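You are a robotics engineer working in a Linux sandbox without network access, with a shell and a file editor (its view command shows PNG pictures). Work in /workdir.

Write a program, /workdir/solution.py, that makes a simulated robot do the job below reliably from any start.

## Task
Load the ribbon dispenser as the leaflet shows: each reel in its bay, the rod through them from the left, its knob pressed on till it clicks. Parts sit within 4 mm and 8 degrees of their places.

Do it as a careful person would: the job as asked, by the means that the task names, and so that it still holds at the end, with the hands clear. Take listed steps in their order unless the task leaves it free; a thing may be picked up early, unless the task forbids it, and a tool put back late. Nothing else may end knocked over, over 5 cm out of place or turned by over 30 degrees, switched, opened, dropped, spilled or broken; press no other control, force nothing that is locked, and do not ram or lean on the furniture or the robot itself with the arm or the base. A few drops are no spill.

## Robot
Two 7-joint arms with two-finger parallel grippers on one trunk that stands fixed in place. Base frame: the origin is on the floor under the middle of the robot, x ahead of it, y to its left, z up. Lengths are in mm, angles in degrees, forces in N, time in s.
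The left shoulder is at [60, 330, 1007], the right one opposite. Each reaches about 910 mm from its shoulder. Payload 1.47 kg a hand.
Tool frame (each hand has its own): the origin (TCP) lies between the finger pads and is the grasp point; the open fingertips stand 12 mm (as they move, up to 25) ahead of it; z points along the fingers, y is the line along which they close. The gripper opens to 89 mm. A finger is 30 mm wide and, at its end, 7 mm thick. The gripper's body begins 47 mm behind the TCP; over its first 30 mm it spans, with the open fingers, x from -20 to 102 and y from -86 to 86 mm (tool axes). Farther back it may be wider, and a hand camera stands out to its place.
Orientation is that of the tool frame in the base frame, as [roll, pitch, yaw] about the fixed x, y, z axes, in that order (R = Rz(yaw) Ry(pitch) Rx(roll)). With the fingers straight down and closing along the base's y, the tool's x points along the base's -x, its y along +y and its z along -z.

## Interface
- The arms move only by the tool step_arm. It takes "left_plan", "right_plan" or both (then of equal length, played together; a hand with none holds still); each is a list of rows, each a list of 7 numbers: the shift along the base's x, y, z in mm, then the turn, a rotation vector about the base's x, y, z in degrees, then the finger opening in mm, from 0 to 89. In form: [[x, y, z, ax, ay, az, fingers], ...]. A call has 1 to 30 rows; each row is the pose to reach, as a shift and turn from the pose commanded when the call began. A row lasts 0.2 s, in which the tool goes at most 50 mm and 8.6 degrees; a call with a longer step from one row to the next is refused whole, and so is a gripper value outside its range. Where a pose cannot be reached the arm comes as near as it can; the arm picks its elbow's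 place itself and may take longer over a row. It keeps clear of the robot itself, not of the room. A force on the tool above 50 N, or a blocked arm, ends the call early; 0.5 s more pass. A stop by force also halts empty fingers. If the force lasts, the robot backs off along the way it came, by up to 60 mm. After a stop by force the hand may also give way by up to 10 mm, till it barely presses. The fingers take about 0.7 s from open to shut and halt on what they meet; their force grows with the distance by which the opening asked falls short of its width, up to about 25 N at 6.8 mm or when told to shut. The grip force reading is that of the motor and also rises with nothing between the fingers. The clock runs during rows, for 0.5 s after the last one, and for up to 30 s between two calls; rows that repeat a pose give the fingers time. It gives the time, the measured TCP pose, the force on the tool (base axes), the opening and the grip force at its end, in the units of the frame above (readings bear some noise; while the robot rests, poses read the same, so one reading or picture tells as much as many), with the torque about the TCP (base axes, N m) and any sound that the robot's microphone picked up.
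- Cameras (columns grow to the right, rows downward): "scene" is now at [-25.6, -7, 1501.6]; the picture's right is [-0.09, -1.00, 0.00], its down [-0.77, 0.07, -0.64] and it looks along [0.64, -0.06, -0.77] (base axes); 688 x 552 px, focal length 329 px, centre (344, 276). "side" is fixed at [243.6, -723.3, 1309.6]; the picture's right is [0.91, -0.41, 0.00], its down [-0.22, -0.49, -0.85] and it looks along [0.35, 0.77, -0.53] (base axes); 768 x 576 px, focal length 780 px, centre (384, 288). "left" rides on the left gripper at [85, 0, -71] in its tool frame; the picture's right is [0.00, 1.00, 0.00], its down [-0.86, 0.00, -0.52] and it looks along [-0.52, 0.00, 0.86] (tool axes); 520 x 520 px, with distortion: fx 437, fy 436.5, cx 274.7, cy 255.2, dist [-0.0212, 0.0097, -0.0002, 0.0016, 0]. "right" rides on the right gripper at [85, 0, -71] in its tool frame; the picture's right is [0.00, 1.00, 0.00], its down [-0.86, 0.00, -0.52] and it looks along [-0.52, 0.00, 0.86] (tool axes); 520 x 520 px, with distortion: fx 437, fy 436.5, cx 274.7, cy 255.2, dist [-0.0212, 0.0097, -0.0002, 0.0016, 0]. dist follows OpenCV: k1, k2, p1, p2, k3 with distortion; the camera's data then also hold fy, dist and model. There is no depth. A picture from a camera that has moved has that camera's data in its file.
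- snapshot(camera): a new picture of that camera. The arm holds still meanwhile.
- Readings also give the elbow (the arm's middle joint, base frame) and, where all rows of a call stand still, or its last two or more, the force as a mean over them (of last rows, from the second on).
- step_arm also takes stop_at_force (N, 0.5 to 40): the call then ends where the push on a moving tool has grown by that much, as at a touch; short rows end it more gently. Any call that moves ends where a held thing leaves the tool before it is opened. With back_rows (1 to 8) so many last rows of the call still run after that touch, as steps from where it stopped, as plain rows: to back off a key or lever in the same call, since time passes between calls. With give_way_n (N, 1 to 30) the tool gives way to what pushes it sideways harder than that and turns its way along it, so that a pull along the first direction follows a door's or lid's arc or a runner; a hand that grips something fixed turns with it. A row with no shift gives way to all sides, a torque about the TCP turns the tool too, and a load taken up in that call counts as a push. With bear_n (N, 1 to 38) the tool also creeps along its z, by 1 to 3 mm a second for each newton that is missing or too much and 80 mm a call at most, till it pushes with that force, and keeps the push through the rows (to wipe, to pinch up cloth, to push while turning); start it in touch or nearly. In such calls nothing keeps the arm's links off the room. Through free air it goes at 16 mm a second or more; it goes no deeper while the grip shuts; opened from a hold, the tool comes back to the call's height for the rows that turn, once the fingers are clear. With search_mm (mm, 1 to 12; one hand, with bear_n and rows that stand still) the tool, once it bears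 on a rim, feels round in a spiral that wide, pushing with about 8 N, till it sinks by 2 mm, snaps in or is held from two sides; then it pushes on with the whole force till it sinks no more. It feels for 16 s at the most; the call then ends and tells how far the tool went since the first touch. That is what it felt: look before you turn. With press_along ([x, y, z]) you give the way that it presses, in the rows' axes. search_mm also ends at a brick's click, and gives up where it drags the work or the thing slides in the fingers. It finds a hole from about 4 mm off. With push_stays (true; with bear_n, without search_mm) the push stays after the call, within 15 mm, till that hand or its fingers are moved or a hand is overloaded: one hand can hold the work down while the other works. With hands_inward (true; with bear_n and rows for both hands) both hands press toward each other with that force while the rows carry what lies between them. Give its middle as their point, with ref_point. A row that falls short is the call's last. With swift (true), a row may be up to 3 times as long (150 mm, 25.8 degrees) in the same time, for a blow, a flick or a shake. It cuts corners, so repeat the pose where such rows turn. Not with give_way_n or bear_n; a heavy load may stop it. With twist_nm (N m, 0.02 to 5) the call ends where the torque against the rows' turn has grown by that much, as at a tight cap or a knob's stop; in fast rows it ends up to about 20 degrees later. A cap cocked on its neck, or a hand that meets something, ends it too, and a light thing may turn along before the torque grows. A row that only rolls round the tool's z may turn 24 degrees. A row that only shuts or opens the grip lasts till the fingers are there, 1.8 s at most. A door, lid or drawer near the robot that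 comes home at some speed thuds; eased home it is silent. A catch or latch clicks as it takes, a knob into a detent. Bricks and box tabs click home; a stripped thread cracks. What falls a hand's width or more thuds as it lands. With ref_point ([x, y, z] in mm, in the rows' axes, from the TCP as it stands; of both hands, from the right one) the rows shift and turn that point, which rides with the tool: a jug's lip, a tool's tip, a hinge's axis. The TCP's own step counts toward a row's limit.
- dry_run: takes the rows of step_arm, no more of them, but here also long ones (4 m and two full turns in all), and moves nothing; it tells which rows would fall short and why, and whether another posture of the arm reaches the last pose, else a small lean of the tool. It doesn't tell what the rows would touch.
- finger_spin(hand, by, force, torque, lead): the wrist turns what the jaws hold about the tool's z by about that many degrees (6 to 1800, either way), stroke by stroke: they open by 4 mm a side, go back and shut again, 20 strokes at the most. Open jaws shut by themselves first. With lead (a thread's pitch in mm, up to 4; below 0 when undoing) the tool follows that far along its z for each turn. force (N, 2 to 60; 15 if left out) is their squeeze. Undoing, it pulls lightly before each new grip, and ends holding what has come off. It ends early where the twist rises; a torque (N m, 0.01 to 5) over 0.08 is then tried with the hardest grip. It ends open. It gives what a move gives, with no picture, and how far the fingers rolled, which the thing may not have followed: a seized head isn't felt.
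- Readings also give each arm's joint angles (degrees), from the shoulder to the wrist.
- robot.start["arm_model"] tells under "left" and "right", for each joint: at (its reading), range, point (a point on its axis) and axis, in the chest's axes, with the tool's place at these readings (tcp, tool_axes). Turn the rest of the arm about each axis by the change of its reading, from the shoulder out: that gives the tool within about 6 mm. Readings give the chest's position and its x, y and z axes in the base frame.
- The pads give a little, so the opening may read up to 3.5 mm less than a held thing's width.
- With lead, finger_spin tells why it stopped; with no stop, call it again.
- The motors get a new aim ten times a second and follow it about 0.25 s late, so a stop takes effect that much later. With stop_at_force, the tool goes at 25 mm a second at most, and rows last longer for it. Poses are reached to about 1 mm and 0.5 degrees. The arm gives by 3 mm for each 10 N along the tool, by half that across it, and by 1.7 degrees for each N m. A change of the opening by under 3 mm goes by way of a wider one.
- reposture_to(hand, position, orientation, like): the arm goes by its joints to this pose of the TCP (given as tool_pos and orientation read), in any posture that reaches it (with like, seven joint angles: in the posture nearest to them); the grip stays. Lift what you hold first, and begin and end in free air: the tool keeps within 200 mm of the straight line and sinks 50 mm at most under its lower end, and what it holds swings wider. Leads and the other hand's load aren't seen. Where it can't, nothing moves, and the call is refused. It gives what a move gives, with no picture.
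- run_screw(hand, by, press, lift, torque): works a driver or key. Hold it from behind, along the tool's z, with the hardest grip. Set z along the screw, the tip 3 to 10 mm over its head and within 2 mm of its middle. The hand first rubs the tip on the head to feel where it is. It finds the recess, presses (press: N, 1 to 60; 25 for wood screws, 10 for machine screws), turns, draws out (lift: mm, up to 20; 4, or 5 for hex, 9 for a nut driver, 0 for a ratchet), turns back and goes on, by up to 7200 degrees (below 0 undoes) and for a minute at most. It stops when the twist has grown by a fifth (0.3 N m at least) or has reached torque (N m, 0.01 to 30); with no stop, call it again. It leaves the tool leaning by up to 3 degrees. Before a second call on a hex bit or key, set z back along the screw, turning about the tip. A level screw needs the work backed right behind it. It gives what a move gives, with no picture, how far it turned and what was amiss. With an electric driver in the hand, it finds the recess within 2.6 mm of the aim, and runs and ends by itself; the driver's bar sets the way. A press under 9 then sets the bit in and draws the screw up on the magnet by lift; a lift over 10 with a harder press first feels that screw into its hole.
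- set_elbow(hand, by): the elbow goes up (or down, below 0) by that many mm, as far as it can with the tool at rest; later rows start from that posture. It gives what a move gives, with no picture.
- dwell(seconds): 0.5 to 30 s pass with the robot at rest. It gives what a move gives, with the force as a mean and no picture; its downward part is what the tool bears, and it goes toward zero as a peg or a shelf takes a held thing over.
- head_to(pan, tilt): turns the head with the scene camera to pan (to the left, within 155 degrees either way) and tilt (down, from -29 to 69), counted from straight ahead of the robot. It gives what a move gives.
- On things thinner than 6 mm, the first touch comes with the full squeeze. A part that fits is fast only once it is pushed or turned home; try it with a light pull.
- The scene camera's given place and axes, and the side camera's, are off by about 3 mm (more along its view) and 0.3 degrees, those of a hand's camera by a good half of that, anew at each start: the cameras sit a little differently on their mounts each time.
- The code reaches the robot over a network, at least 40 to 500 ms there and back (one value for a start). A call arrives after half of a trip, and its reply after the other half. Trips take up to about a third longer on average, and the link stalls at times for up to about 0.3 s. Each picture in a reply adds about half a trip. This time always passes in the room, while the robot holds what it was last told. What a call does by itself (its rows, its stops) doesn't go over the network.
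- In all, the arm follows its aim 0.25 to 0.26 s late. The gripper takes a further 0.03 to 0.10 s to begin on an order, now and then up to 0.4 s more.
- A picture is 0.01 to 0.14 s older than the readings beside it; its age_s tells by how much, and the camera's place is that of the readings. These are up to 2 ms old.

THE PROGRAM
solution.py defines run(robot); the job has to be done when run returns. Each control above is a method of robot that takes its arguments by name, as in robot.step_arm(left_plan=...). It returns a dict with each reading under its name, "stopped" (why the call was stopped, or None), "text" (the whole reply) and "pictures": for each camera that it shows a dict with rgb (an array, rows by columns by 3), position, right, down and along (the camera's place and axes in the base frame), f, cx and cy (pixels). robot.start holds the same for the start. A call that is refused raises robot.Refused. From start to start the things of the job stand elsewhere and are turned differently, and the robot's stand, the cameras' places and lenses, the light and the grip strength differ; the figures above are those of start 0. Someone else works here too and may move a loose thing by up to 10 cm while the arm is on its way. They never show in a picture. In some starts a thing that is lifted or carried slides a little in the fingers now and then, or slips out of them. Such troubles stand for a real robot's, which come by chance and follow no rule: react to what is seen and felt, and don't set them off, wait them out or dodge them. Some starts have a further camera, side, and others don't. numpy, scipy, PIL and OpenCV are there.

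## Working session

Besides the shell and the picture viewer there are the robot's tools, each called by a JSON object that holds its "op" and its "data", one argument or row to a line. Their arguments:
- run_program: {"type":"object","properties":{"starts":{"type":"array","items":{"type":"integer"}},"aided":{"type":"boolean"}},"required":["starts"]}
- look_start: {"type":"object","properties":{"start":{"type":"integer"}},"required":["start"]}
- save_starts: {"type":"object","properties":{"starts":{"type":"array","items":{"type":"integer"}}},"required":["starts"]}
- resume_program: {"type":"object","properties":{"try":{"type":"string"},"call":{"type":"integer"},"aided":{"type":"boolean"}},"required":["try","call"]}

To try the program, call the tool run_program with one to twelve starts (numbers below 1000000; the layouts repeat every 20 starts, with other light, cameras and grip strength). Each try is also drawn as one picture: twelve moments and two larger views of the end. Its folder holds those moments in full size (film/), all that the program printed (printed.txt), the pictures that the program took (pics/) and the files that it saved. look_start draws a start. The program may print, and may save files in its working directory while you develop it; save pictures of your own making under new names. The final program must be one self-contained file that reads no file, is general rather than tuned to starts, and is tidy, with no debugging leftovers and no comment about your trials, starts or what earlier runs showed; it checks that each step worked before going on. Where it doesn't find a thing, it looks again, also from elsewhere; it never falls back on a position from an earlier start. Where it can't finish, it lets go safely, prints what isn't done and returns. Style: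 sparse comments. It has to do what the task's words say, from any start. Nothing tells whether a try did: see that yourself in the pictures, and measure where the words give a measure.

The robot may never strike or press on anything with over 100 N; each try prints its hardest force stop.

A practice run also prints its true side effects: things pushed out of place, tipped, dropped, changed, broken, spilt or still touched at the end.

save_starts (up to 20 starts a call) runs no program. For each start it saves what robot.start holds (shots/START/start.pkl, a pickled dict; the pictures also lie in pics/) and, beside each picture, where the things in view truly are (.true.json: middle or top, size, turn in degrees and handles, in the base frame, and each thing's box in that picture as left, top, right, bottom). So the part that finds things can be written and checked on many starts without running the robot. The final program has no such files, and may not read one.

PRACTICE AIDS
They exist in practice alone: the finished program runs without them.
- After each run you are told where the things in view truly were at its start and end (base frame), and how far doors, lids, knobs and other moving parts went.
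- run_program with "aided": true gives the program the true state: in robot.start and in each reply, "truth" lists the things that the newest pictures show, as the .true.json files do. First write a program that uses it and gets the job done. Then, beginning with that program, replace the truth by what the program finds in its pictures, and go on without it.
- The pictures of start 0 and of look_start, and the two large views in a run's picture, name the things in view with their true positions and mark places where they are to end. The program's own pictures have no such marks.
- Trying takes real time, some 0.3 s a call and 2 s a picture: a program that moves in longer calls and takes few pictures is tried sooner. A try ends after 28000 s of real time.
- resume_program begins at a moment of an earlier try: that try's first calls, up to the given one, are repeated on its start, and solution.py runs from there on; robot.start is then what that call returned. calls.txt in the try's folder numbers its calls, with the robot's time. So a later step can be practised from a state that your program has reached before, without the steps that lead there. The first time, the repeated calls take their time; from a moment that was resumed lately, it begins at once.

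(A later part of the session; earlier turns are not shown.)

{"op": "run_program", "data": {
  "starts": [9010,9011,9012,9013,9014,9015,9016,9017,9018,9019]
}}

```text
start 9010: the program ran to its end; ended at 592 s after 310 calls; force stops 0; side effects: none; picture: runs/054_start9010/film.png
truly, at the start (base frame, mm): ribbon dispenser stand middle [695.0, -80.0, 774.0], turned 13.0 degrees; satin ribbon reel middle [699.0, -277.0, 777.0], turned -172.0 degrees; satin ribbon reel middle [631.0, -287.0, 777.0], turned -172.0 degrees; satin ribbon reel middle [756.0, -270.0, 777.0], turned -172.0 degrees; dispenser rod middle [663.0, 158.0, 766.0], turned -47.0 degrees; rod knob middle [724.0, 124.0, 764.0], turned 98.0 degrees; spool cradle middle [687.0, -279.0, 752.0], turned 8.0 degrees; rod rest middle [691.0, 160.0, 753.0], turned -79.0 degrees; letter peg middle [520.0, 480.0, 767.0], turned -90.0 degrees
truly, at the end (base frame, mm): ribbon dispenser stand middle [630.0, -34.0, 774.0], turned -90.0 degrees; satin ribbon reel middle [630.0, 1.0, 789.0], turned -180.0 degrees; satin ribbon reel middle [630.0, -29.0, 789.0], turned -180.0 degrees; satin ribbon reel middle [630.0, -64.0, 789.0], turned -180.0 degrees; dispenser rod middle [630.0, -29.0, 791.0], turned -180.0 degrees; rod knob middle [630.0, -100.0, 791.0], turned 0.0 degrees; letter peg middle [520.0, 480.0, 767.0], turned -90.0 degrees; letter peg middle [575.0, 480.0, 767.0], turned -90.0 degrees; letter rack middle [575.0, 480.0, 750.0], turned -90.0 degrees; letter peg middle [630.0, 480.0, 767.0], turned -90.0 degrees; peg holder middle [575.0, 665.0, 758.0], turned -90.0 degrees
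The dispenser is loaded.

start 9011: the program ran to its end; ended at 529 s after 289 calls; force stops 0; side effects: none; picture: runs/054_start9011/film.png
truly, at the start (base frame, mm): ribbon dispenser stand middle [575.0, -163.0, 774.0], turned -32.0 degrees; satin ribbon reel middle [585.0, -344.0, 777.0], turned 175.0 degrees; satin ribbon reel middle [516.0, -338.0, 777.0], turned 175.0 degrees; satin ribbon reel middle [642.0, -349.0, 777.0], turned 175.0 degrees; dispenser rod middle [558.0, 178.0, 766.0], turned -56.0 degrees; rod knob middle [613.0, 134.0, 764.0], turned 89.0 degrees; rod rest middle [586.0, 175.0, 753.0], turned -89.0 degrees; leaflet middle [794.0, -95.0, 873.0], turned -90.0 degrees; spool cradle middle [573.0, -343.0, 752.0], turned -5.0 degrees; letter peg middle [475.0, 430.0, 767.0], turned -90.0 degrees; letter peg middle [530.0, 430.0, 767.0], turned -90.0 degrees; letter peg middle [420.0, 430.0, 767.0], turned -90.0 degrees; letter rack middle [475.0, 430.0, 750.0], turned -90.0 degrees
truly, at the end (base frame, mm): ribbon dispenser stand middle [570.0, -71.0, 774.0], turned -90.0 degrees; satin ribbon reel middle [570.0, -37.0, 789.0], turned 0.0 degrees; satin ribbon reel middle [570.0, -67.0, 789.0], turned 0.0 degrees; satin ribbon reel middle [570.0, -102.0, 789.0], turned 0.0 degrees; dispenser rod middle [570.0, -68.0, 791.0], turned 0.0 degrees; rod knob middle [570.0, -139.0, 791.0], turned 1.0 degrees; letter peg middle [420.0, 430.0, 767.0], turned -90.0 degrees; letter peg middle [475.0, 430.0, 767.0], turned -90.0 degrees; letter rack middle [475.0, 430.0, 750.0], turned -90.0 degrees; letter peg middle [530.0, 430.0, 767.0], turned -90.0 degrees; peg holder middle [475.0, 615.0, 758.0], turned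 -90.0 degrees; spool cradle middle [573.0, -342.0, 752.0], turned -5.0 degrees; stamp handle middle [575.0, 615.0, 790.0], turned -90.0 degrees; handle rest middle [575.0, 615.0, 749.0], turned -90.0 degrees
The dispenser is loaded.

start 9012: the program ran to its end; ended at 698 s after 339 calls; force stops 0; side effects: none; picture: runs/054_start9012/film.png
truly, at the start (base frame, mm): ribbon dispenser stand middle [585.0, -148.0, 774.0], turned -56.0 degrees; satin ribbon reel middle [644.0, -370.0, 777.0], turned 156.0 degrees; satin ribbon reel middle [581.0, -342.0, 777.0], turned 156.0 degrees; satin ribbon reel middle [696.0, -393.0, 777.0], turned 156.0 degrees; dispenser rod middle [634.0, 132.0, 766.0], turned -44.0 degrees; rod knob middle [697.0, 101.0, 764.0], turned 101.0 degrees; peg holder middle [525.0, 565.0, 758.0], turned -90.0 degrees; letter peg middle [470.0, 380.0, 767.0], turned -90.0 degrees; stamp handle middle [625.0, 565.0, 790.0], turned -90.0 degrees; letter peg middle [525.0, 380.0, 767.0], turned -90.0 degrees; letter peg middle [470.0, 750.0, 767.0], turned -90.0 degrees; letter rack middle [525.0, 380.0, 750.0], turned -90.0 degrees; letter peg middle [580.0, 380.0, 767.0], turned -90.0 degrees; letter peg middle [525.0, 750.0, 767.0], turned -90.0 degrees; handle rest middle [625.0, 565.0, 749.0], turned -90.0 degrees; letter rack middle [525.0, 750.0, 750.0], turned -90.0 degrees
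truly, at the end (base frame, mm): ribbon dispenser stand middle [580.0, -59.0, 774.0], turned -91.0 degrees; satin ribbon reel middle [580.0, -24.0, 789.0], turned -1.0 degrees; satin ribbon reel middle [580.0, -55.0, 789.0], turned -1.0 degrees; satin ribbon reel middle [579.0, -89.0, 789.0], turned -1.0 degrees; dispenser rod middle [580.0, -54.0, 791.0], turned -1.0 degrees; rod knob middle [578.0, -125.0, 791.0], turned -1.0 degrees; letter peg middle [470.0, 380.0, 767.0], turned -90.0 degrees; letter peg middle [525.0, 380.0, 767.0], turned -90.0 degrees; letter rack middle [525.0, 380.0, 750.0], turned -90.0 degrees; letter peg middle [580.0, 380.0, 767.0], turned -90.0 degrees; peg holder middle [525.0, 565.0, 758.0], turned -90.0 degrees; stamp handle middle [625.0, 565.0, 790.0], turned -90.0 degrees; spool cradle middle [633.0, -365.0, 752.0], turned -24.0 degrees; handle rest middle [625.0, 565.0, 749.0], turned -90.0 degrees; letter peg middle [470.0, 750.0, 767.0], turned -90.0 degrees
The dispenser is loaded.

start 9013: the program ran to its end; ended at 565 s after 313 calls; force stops 0; side effects: none; picture: runs/054_start9013/film.png
truly, at the start (base frame, mm): ribbon dispenser stand middle [621.0, -88.0, 774.0], turned -155.0 degrees; satin ribbon reel middle [645.0, -273.0, 777.0], turned -173.0 degrees; satin ribbon reel middle [577.0, -282.0, 777.0], turned -173.0 degrees; satin ribbon reel middle [702.0, -266.0, 777.0], turned -173.0 degrees; dispenser rod middle [603.0, 193.0, 766.0], turned -66.0 degrees; rod knob middle [650.0, 140.0, 764.0], turned 79.0 degrees; peg holder middle [525.0, 665.0, 758.0], turned -90.0 degrees; stamp handle middle [625.0, 665.0, 790.0], turned -90.0 degrees; letter peg middle [470.0, 480.0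, 767.0], turned -90.0 degrees; letter peg middle [525.0, 480.0, 767.0], turned -90.0 degrees; handle rest middle [625.0, 665.0, 749.0], turned -90.0 degrees; letter rack middle [525.0, 480.0, 750.0], turned -90.0 degrees; letter peg middle [580.0, 480.0, 767.0], turned -90.0 degrees; letter peg middle [470.0, 850.0, 767.0], turned -90.0 degrees; letter peg middle [525.0, 850.0, 767.0], turned -90.0 degrees; letter rack middle [525.0, 850.0, 750.0], turned -90.0 degrees
truly, at the end (base frame, mm): ribbon dispenser stand middle [601.0, -26.0, 774.0], turned -90.0 degrees; satin ribbon reel middle [601.0, 8.0, 789.0], turned 0.0 degrees; satin ribbon reel middle [601.0, -22.0, 789.0], turned 0.0 degrees; satin ribbon reel middle [602.0, -57.0, 789.0], turned 0.0 degrees; dispenser rod middle [602.0, -23.0, 791.0], turned 0.0 degrees; rod knob middle [602.0, -94.0, 791.0], turned 0.0 degrees; letter peg middle [470.0, 480.0, 767.0], turned -90.0 degrees; letter peg middle [525.0, 480.0, 767.0], turned -90.0 degrees; letter rack middle [525.0, 480.0, 750.0], turned -90.0 degrees; letter peg middle [580.0, 480.0, 767.0], turned -90.0 degrees; peg holder middle [525.0, 665.0, 758.0], turned -90.0 degrees; spool cradle middle [633.0, -274.0, 752.0], turned 7.0 degrees; stamp handle middle [625.0, 665.0, 790.0], turned -90.0 degrees
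The dispenser is loaded.

start 9014: the program ran to its end; ended at 577 s after 320 calls; force stops 0; side effects: none; picture: runs/054_start9014/film.png
truly, at the start (base frame, mm): ribbon dispenser stand middle [600.0, -90.0, 774.0], turned 111.0 degrees; satin ribbon reel middle [628.0, -339.0, 777.0], turned -173.0 degrees; satin ribbon reel middle [560.0, -348.0, 777.0], turned -173.0 degrees; satin ribbon reel middle [685.0, -332.0, 777.0], turned -173.0 degrees; dispenser rod middle [613.0, 206.0, 766.0], turned -73.0 degrees; rod knob middle [653.0, 149.0, 764.0], turned 72.0 degrees; letter peg middle [470.0, 430.0, 767.0], turned -90.0 degrees; peg holder middle [525.0, 615.0, 758.0], turned -90.0 degrees; letter peg middle [525.0, 430.0, 767.0], turned -90.0 degrees; stamp handle middle [625.0, 615.0, 790.0], turned -90.0 degrees; letter rack middle [525.0, 430.0, 750.0], turned -90.0 degrees; letter peg middle [580.0, 430.0, 767.0], turned -90.0 degrees; letter peg middle [470.0, 800.0, 767.0], turned -90.0 degrees; handle rest middle [625.0, 615.0, 749.0], turned -90.0 degrees; letter peg middle [525.0, 800.0, 767.0], turned -90.0 degrees; spool cradle middle [616.0, -340.0, 752.0], turned 7.0 degrees
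truly, at the end (base frame, mm): ribbon dispenser stand middle [602.0, -27.0, 774.0], turned -90.0 degrees; satin ribbon reel middle [602.0, 8.0, 789.0], turned 0.0 degrees; satin ribbon reel middle [602.0, -23.0, 789.0], turned 0.0 degrees; satin ribbon reel middle [602.0, -57.0, 789.0], turned 0.0 degrees; dispenser rod middle [602.0, -22.0, 791.0], turned 0.0 degrees; rod knob middle [602.0, -93.0, 791.0], turned 0.0 degrees; letter peg middle [470.0, 430.0, 767.0], turned -90.0 degrees; letter peg middle [525.0, 430.0, 767.0], turned -90.0 degrees; letter rack middle [525.0, 430.0, 750.0], turned -90.0 degrees; letter peg middle [580.0, 430.0, 767.0], turned -90.0 degrees; peg holder middle [525.0, 615.0, 758.0], turned -90.0 degrees; spool cradle middle [616.0, -341.0, 752.0], turned 7.0 degrees; stamp handle middle [625.0, 615.0, 790.0], turned -90.0 degrees; handle rest middle [625.0, 615.0, 749.0], turned -90.0 degrees
The dispenser is loaded.

start 9015: the program ran to its end; ended at 592 s after 273 calls; force stops 0; side effects: none; picture: runs/054_start9015/film.png
truly, at the start (base frame, mm): ribbon dispenser stand middle [592.0, -157.0, 774.0], turned 121.0 degrees; satin ribbon reel middle [598.0, -328.0, 777.0], turned -169.0 degrees; satin ribbon reel middle [530.0, -342.0, 777.0], turned -169.0 degrees; satin ribbon reel middle [654.0, -317.0, 777.0], turned -169.0 degrees; dispenser rod middle [534.0, 192.0, 766.0], turned -74.0 degrees; rod knob middle [572.0, 134.0, 764.0], turned 70.0 degrees; spool cradle middle [586.0, -330.0, 752.0], turned 11.0 degrees; rod rest middle [559.0, 180.0, 753.0], turned -107.0 degrees
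truly, at the end (base frame, mm): ribbon dispenser stand middle [573.0, -68.0, 774.0], turned -90.0 degrees; satin ribbon reel middle [573.0, -34.0, 789.0], turned 180.0 degrees; satin ribbon reel middle [573.0, -65.0, 789.0], turned 180.0 degrees; satin ribbon reel middle [573.0, -99.0, 789.0], turned 180.0 degrees; dispenser rod middle [573.0, -65.0, 791.0], turned 180.0 degrees; rod knob middle [573.0, -136.0, 791.0], turned 1.0 degrees; letter peg middle [420.0, 430.0, 767.0], turned -90.0 degrees; letter peg middle [475.0, 430.0, 767.0], turned -90.0 degrees; letter rack middle [475.0, 430.0, 750.0], turned -90.0 degrees; letter peg middle [530.0, 430.0, 767.0], turned -90.0 degrees; peg holder middle [475.0, 615.0, 758.0], turned -90.0 degrees; stamp handle middle [575.0, 615.0, 790.0], turned -90.0 degrees; spool cradle middle [586.0, -331.0, 752.0], turned 12.0 degrees; handle rest middle [575.0, 615.0, 749.0], turned -90.0 degrees; rod rest middle [560.0, 180.0, 753.0], turned -107.0 degrees
The dispenser is loaded.

start 9016: the program ran to its end; ended at 676 s after 306 calls; force stops 0; side effects: none; picture: runs/054_start9016/film.png
truly, at the start (base frame, mm): ribbon dispenser stand middle [677.0, -28.0, 774.0], turned -53.0 degrees; satin ribbon reel middle [684.0, -276.0, 777.0], turned -158.0 degrees; satin ribbon reel middle [620.0, -301.0, 777.0], turned -158.0 degrees; satin ribbon reel middle [737.0, -255.0, 777.0], turned -158.0 degrees; dispenser rod middle [658.0, 244.0, 766.0], turned -61.0 degrees; rod knob middle [709.0, 196.0, 764.0], turned 84.0 degrees; rod rest middle [685.0, 239.0, 753.0], turned -93.0 degrees; letter peg middle [520.0, 480.0, 767.0], turned -90.0 degrees; letter peg middle [575.0, 480.0, 767.0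], turned -90.0 degrees
truly, at the end (base frame, mm): ribbon dispenser stand middle [664.0, -1.0, 774.0], turned -79.0 degrees; satin ribbon reel middle [658.0, 32.0, 789.0], turned 11.0 degrees; satin ribbon reel middle [663.0, 2.0, 789.0], turned 11.0 degrees; satin ribbon reel middle [670.0, -31.0, 789.0], turned 11.0 degrees; dispenser rod middle [663.0, 2.0, 791.0], turned 11.0 degrees; rod knob middle [677.0, -68.0, 791.0], turned 11.0 degrees; letter peg middle [520.0, 480.0, 767.0], turned -90.0 degrees; letter peg middle [575.0, 480.0, 767.0], turned -90.0 degrees; letter rack middle [575.0, 480.0, 750.0], turned -90.0 degrees; letter peg middle [630.0, 480.0, 767.0], turned -90.0 degrees; peg holder middle [575.0, 665.0, 758.0], turned -90.0 degrees
While setting the stand: the stand slipped out of the fingers.
The dispenser is loaded.

start 9017: the program ran to its end; ended at 673 s after 324 calls; force stops 0; side effects: none; picture: runs/054_start9017/film.png
truly, at the start (base frame, mm): ribbon dispenser stand middle [574.0, -118.0, 774.0], turned -44.0 degrees; satin ribbon reel middle [583.0, -342.0, 777.0], turned 149.0 degrees; satin ribbon reel middle [524.0, -307.0, 777.0], turned 149.0 degrees; satin ribbon reel middle [632.0, -372.0, 777.0], turned 149.0 degrees; dispenser rod middle [549.0, 189.0, 766.0], turned -55.0 degrees; rod knob middle [604.0, 147.0, 764.0], turned 90.0 degrees; spool cradle middle [573.0, -336.0, 752.0], turned -31.0 degrees; rod rest middle [577.0, 187.0, 753.0], turned -88.0 degrees; letter peg middle [420.0, 430.0, 767.0], turned -90.0 degrees
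truly, at the end (base frame, mm): ribbon dispenser stand middle [569.0, -69.0, 774.0], turned -90.0 degrees; satin ribbon reel middle [569.0, -35.0, 789.0], turned 0.0 degrees; satin ribbon reel middle [569.0, -66.0, 789.0], turned 0.0 degrees; satin ribbon reel middle [569.0, -100.0, 789.0], turned 0.0 degrees; dispenser rod middle [569.0, -66.0, 791.0], turned 0.0 degrees; rod knob middle [569.0, -137.0, 791.0], turned 180.0 degrees; letter peg middle [420.0, 430.0, 767.0], turned -90.0 degrees; letter peg middle [475.0, 430.0, 767.0], turned -90.0 degrees; letter rack middle [475.0, 430.0, 750.0], turned -90.0 degrees; letter peg middle [530.0, 430.0, 767.0], turned -90.0 degrees; peg holder middle [475.0, 615.0, 758.0], turned -90.0 degrees; spool cradle middle [573.0, -336.0, 752.0], turned -31.0 degrees; stamp handle middle [575.0, 615.0, 790.0], turned -90.0 degrees; handle rest middle [575.0, 615.0, 749.0], turned -90.0 degrees; rod rest middle [577.0, 187.0, 753.0], turned -88.0 degrees
The dispenser is loaded.

start 9018: the program ran to its end; ended at 613 s after 331 calls; force stops 0; side effects: none; picture: runs/054_start9018/film.png
truly, at the start (base frame, mm): ribbon dispenser stand middle [671.0, 1.0, 774.0], turned -18.0 degrees; satin ribbon reel middle [694.0, -227.0, 777.0], turned -156.0 degrees; satin ribbon reel middle [630.0, -254.0, 777.0], turned -156.0 degrees; satin ribbon reel middle [746.0, -204.0, 777.0], turned -156.0 degrees; dispenser rod middle [605.0, 190.0, 766.0], turned -62.0 degrees; rod knob middle [655.0, 141.0, 764.0], turned 83.0 degrees; rod rest middle [633.0, 184.0, 753.0], turned -95.0 degrees; letter peg middle [520.0, 480.0, 767.0], turned -90.0 degrees; letter peg middle [575.0, 480.0, 767.0],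 turned -90.0 degrees
truly, at the end (base frame, mm): ribbon dispenser stand middle [626.0, -4.0, 774.0], turned -89.0 degrees; satin ribbon reel middle [626.0, 30.0, 789.0], turned 1.0 degrees; satin ribbon reel middle [626.0, 0.0, 789.0], turned 1.0 degrees; satin ribbon reel middle [627.0, -35.0, 789.0], turned 1.0 degrees; dispenser rod middle [627.0, 0.0, 791.0], turned 1.0 degrees; rod knob middle [627.0, -71.0, 791.0], turned 1.0 degrees; letter peg middle [520.0, 480.0, 767.0], turned -90.0 degrees; letter peg middle [575.0, 480.0, 767.0], turned -90.0 degrees; letter rack middle [575.0, 480.0, 750.0], turned -90.0 degrees; letter peg middle [630.0, 480.0, 767.0], turned -90.0 degrees; peg holder middle [575.0, 665.0, 758.0], turned -90.0 degrees
While loading the red reel: the red reel is not where it was.
The dispenser is loaded.

start 9019: the program ran to its end; ended at 819 s after 360 calls; force stops 0; side effects: none; picture: runs/054_start9019/film.png
truly, at the start (base frame, mm): ribbon dispenser stand middle [699.0, -42.0, 774.0], turned -136.0 degrees; satin ribbon reel middle [750.0, -219.0, 777.0], turned -180.0 degrees; satin ribbon reel middle [681.0, -220.0, 777.0], turned -180.0 degrees; satin ribbon reel middle [807.0, -219.0, 777.0], turned -180.0 degrees; dispenser rod middle [730.0, 205.0, 766.0], turned -70.0 degrees; rod knob middle [772.0, 149.0, 764.0], turned 74.0 degrees; letter peg middle [570.0, 530.0, 767.0], turned -90.0 degrees; peg holder middle [625.0, 715.0, 758.0], turned -90.0 degrees; letter peg middle [625.0, 530.0, 767.0], turned -90.0 degrees; letter rack middle [625.0, 530.0, 750.0], turned -90.0 degrees; letter peg middle [570.0, 900.0, 767.0], turned -90.0 degrees; stamp handle middle [725.0,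 715.0, 790.0], turned -90.0 degrees; letter peg middle [680.0, 530.0, 767.0], turned -90.0 degrees; letter peg middle [625.0, 900.0, 767.0], turned -90.0 degrees; handle rest middle [725.0, 715.0, 749.0], turned -90.0 degrees; letter rack middle [625.0, 900.0, 750.0], turned -90.0 degrees
truly, at the end (base frame, mm): ribbon dispenser stand middle [678.0, 0.0, 774.0], turned -90.0 degrees; satin ribbon reel middle [678.0, 35.0, 789.0], turned -1.0 degrees; satin ribbon reel middle [678.0, 4.0, 789.0], turned 0.0 degrees; satin ribbon reel middle [678.0, -30.0, 789.0], turned -1.0 degrees; dispenser rod middle [678.0, 4.0, 791.0], turned -1.0 degrees; rod knob middle [678.0, -67.0, 791.0], turned 0.0 degrees; letter peg middle [570.0, 530.0, 767.0], turned -90.0 degrees; letter peg middle [625.0, 530.0, 767.0], turned -90.0 degrees; letter rack middle [625.0, 530.0, 750.0], turned -90.0 degrees; letter peg middle [680.0, 530.0, 767.0], turned -90.0 degrees
While setting the stand: the stand is not where it was.
The dispenser is loaded.
```

```bash
cd /workdir; python - <<'E'
import numpy as np
D={9000:((554,-93,-90),[(554,-59,0),(554,-89,0),(553,-124,0),(554,-89,0),(554,-161,178)]),
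9001:((530,-51,-90),[(530,-18,0),(530,-48,0),(530,-83,180),(530,-46,0),(530,-118,180)]),
9002:((617,2,-74),[(608,34,-164),(616,5,-164),(626,-28,-164),(616,5,-164),(636,-64,16)]),
9003:((658,0,-90),[(658,34,0),(658,4,0),(659,-31,0),(659,5,0),(659,-66,1)]),
9004:((619,-3,-90),[(618,30,180),(619,0,180),(619,-34,180),(618,0,180),(619,-72,0)]),
9006:((605,-23,-90),[(605,11,180),(605,-19,180),(605,-54,0),(605,-20,180),(605,-91,180)]),
9007:((539,-55,-90),[(539,-21,-3),(539,-52,-3),(538,-86,-3),(539,-52,-1),(538,-123,-1)]),
9008:((605,-18,-90),[(605,17,180),(605,-13,180),(605,-48,180),(605,-13,180),(605,-85,0)]),
9009:((582,-57,-90),[(582,-23,0),(582,-54,0),(582,-88,0),(583,-54,0),(583,-125,0)]),
9010:((630,-34,-90),[(630,1,180),(630,-29,180),(630,-64,180),(630,-29,180),(630,-100,0)]),
9011:((570,-71,-90),[(570,-37,0),(570,-67,0),(570,-102,0),(570,-68,0),(570,-139,1)]),
9012:((580,-59,-91),[(580,-24,-1),(580,-55,-1),(579,-89,-1),(580,-54,-1),(578,-125,-1)]),
9013:((601,-26,-90),[(601,8,0),(601,-22,0),(602,-57,0),(602,-23,0),(602,-94,0)]),
9014:((602,-27,-90),[(602,8,0),(602,-23,0),(602,-57,0),(602,-22,0),(602,-93,0)]),
9015:((573,-68,-90),[(573,-34,0),(573,-65,0),(573,-99,0),(573,-65,0),(573,-136,1)]),
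9016:((664,-1,-79),[(658,32,11),(663,2,11),(670,-31,11),(663,2,11),(677,-68,11)]),
9017:((569,-69,-90),[(569,-35,0),(569,-66,0),(569,-100,0),(569,-66,0),(569,-137,0)]),
9018:((626,-4,-89),[(626,30,1),(626,0,1),(627,-35,1),(627,0,1),(627,-71,1)]),
9019:((678,0,-90),[(678,35,-1),(678,4,0),(678,-30,-1),(678,4,-1),(678,-67,0)])}
R=[]
for k,((x,y,a),P) in D.items():
    c,s=np.cos(np.radians(a)),np.sin(np.radians(a)); P=np.array(P,float); d=P[:,:2]-(x,y)
    R.append(np.c_[d@(c,s),d@(-s,c),(P[:,2]-a)%180-90])
R=np.array(R); np.set_printoptions(precision=1,suppress=True)
for n,lo,hi in zip(('red','pink','purple','rod','knob'),R.min(0),R.max(0)): print(n,'along/across/turn min',lo,'max',hi)
E
md5sum solution.py dev_bak14/final_v9.py; grep -c . solution.py; grep -n "#" solution.py | cut -c1-150
```

```text
red along/across/turn min [-35.  -1.  -3.] max [-33.    0.6   0. ]
pink along/across/turn min [-5.  -0.4 -3. ] max [-3.   0.1  0. ]
purple along/across/turn min [30. -1. -3.] max [32.  1.  0.]
rod along/across/turn min [-5. -1. -1.] max [-3.   1.1  0. ]
knob along/across/turn min [66. -1. -2.] max [69.  1.  1.]
582fff9993d3fe5d54f3689b01b7f426  solution.py
582fff9993d3fe5d54f3689b01b7f426  dev_bak14/final_v9.py
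1460
16:# The stand's x runs from its left wall to its right one; the x of a round part is its axis.
22:# Where fingers close on a part: the middle along its axis, half the length they may cover, and their gap.
30:# A useless picture can also upset the arithmetic on it.
850:        # Grips that have failed on the part being fetched, and the heights at which the fingers met something.
967:            # The table's front face looks like 20 mm more of its top.
1531:            # Its seat fixes a part's axis better than one picture does.
1539:            # A rod that hangs halfway in levers the reels up till it is drawn out.
1584:                # Loose for a moment, the rod lines itself up with the holes.
```

View /workdir/runs/054_start9019/film.png

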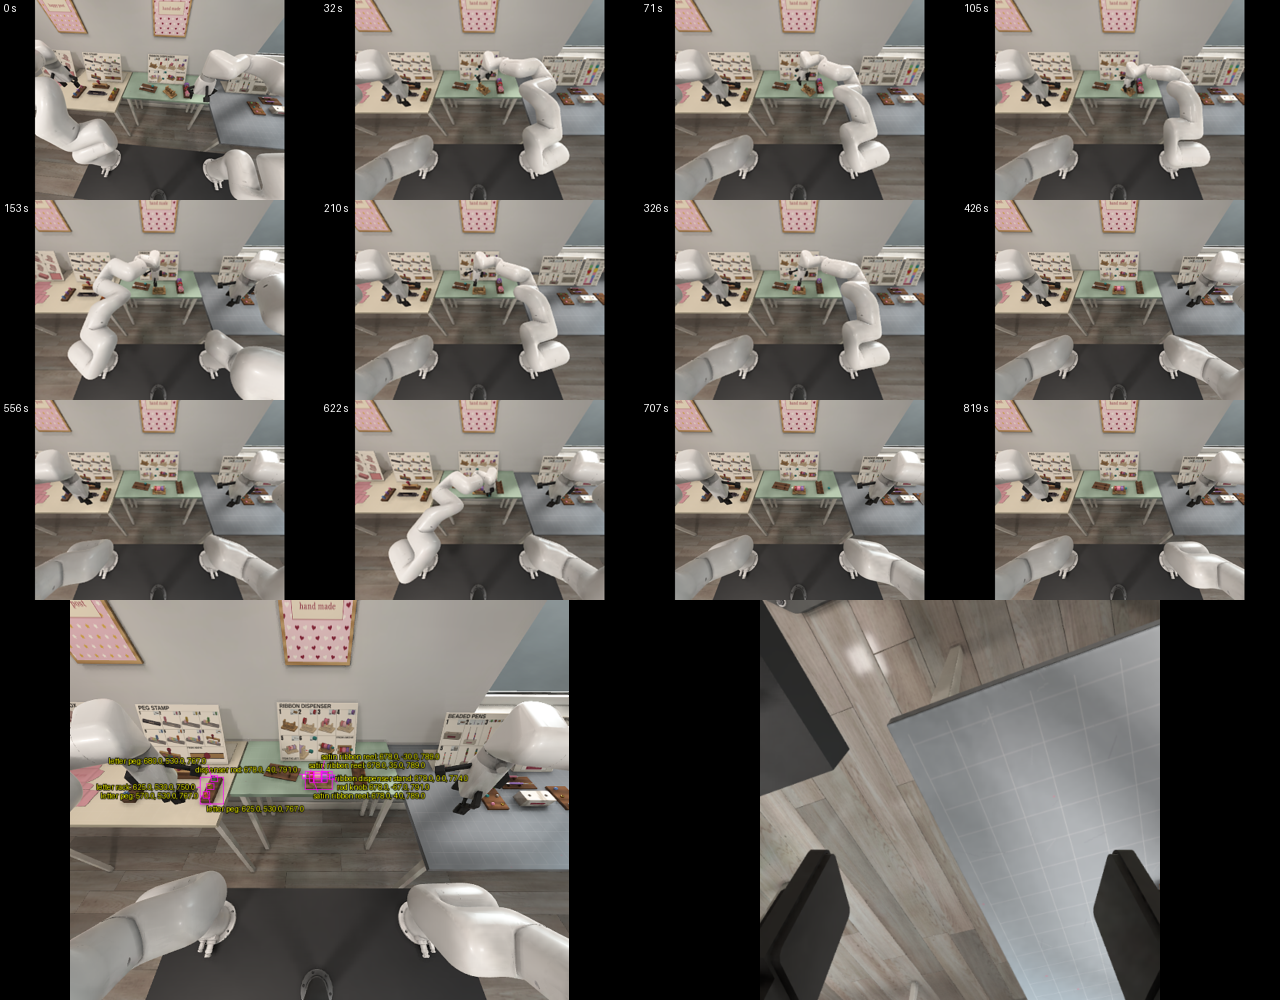

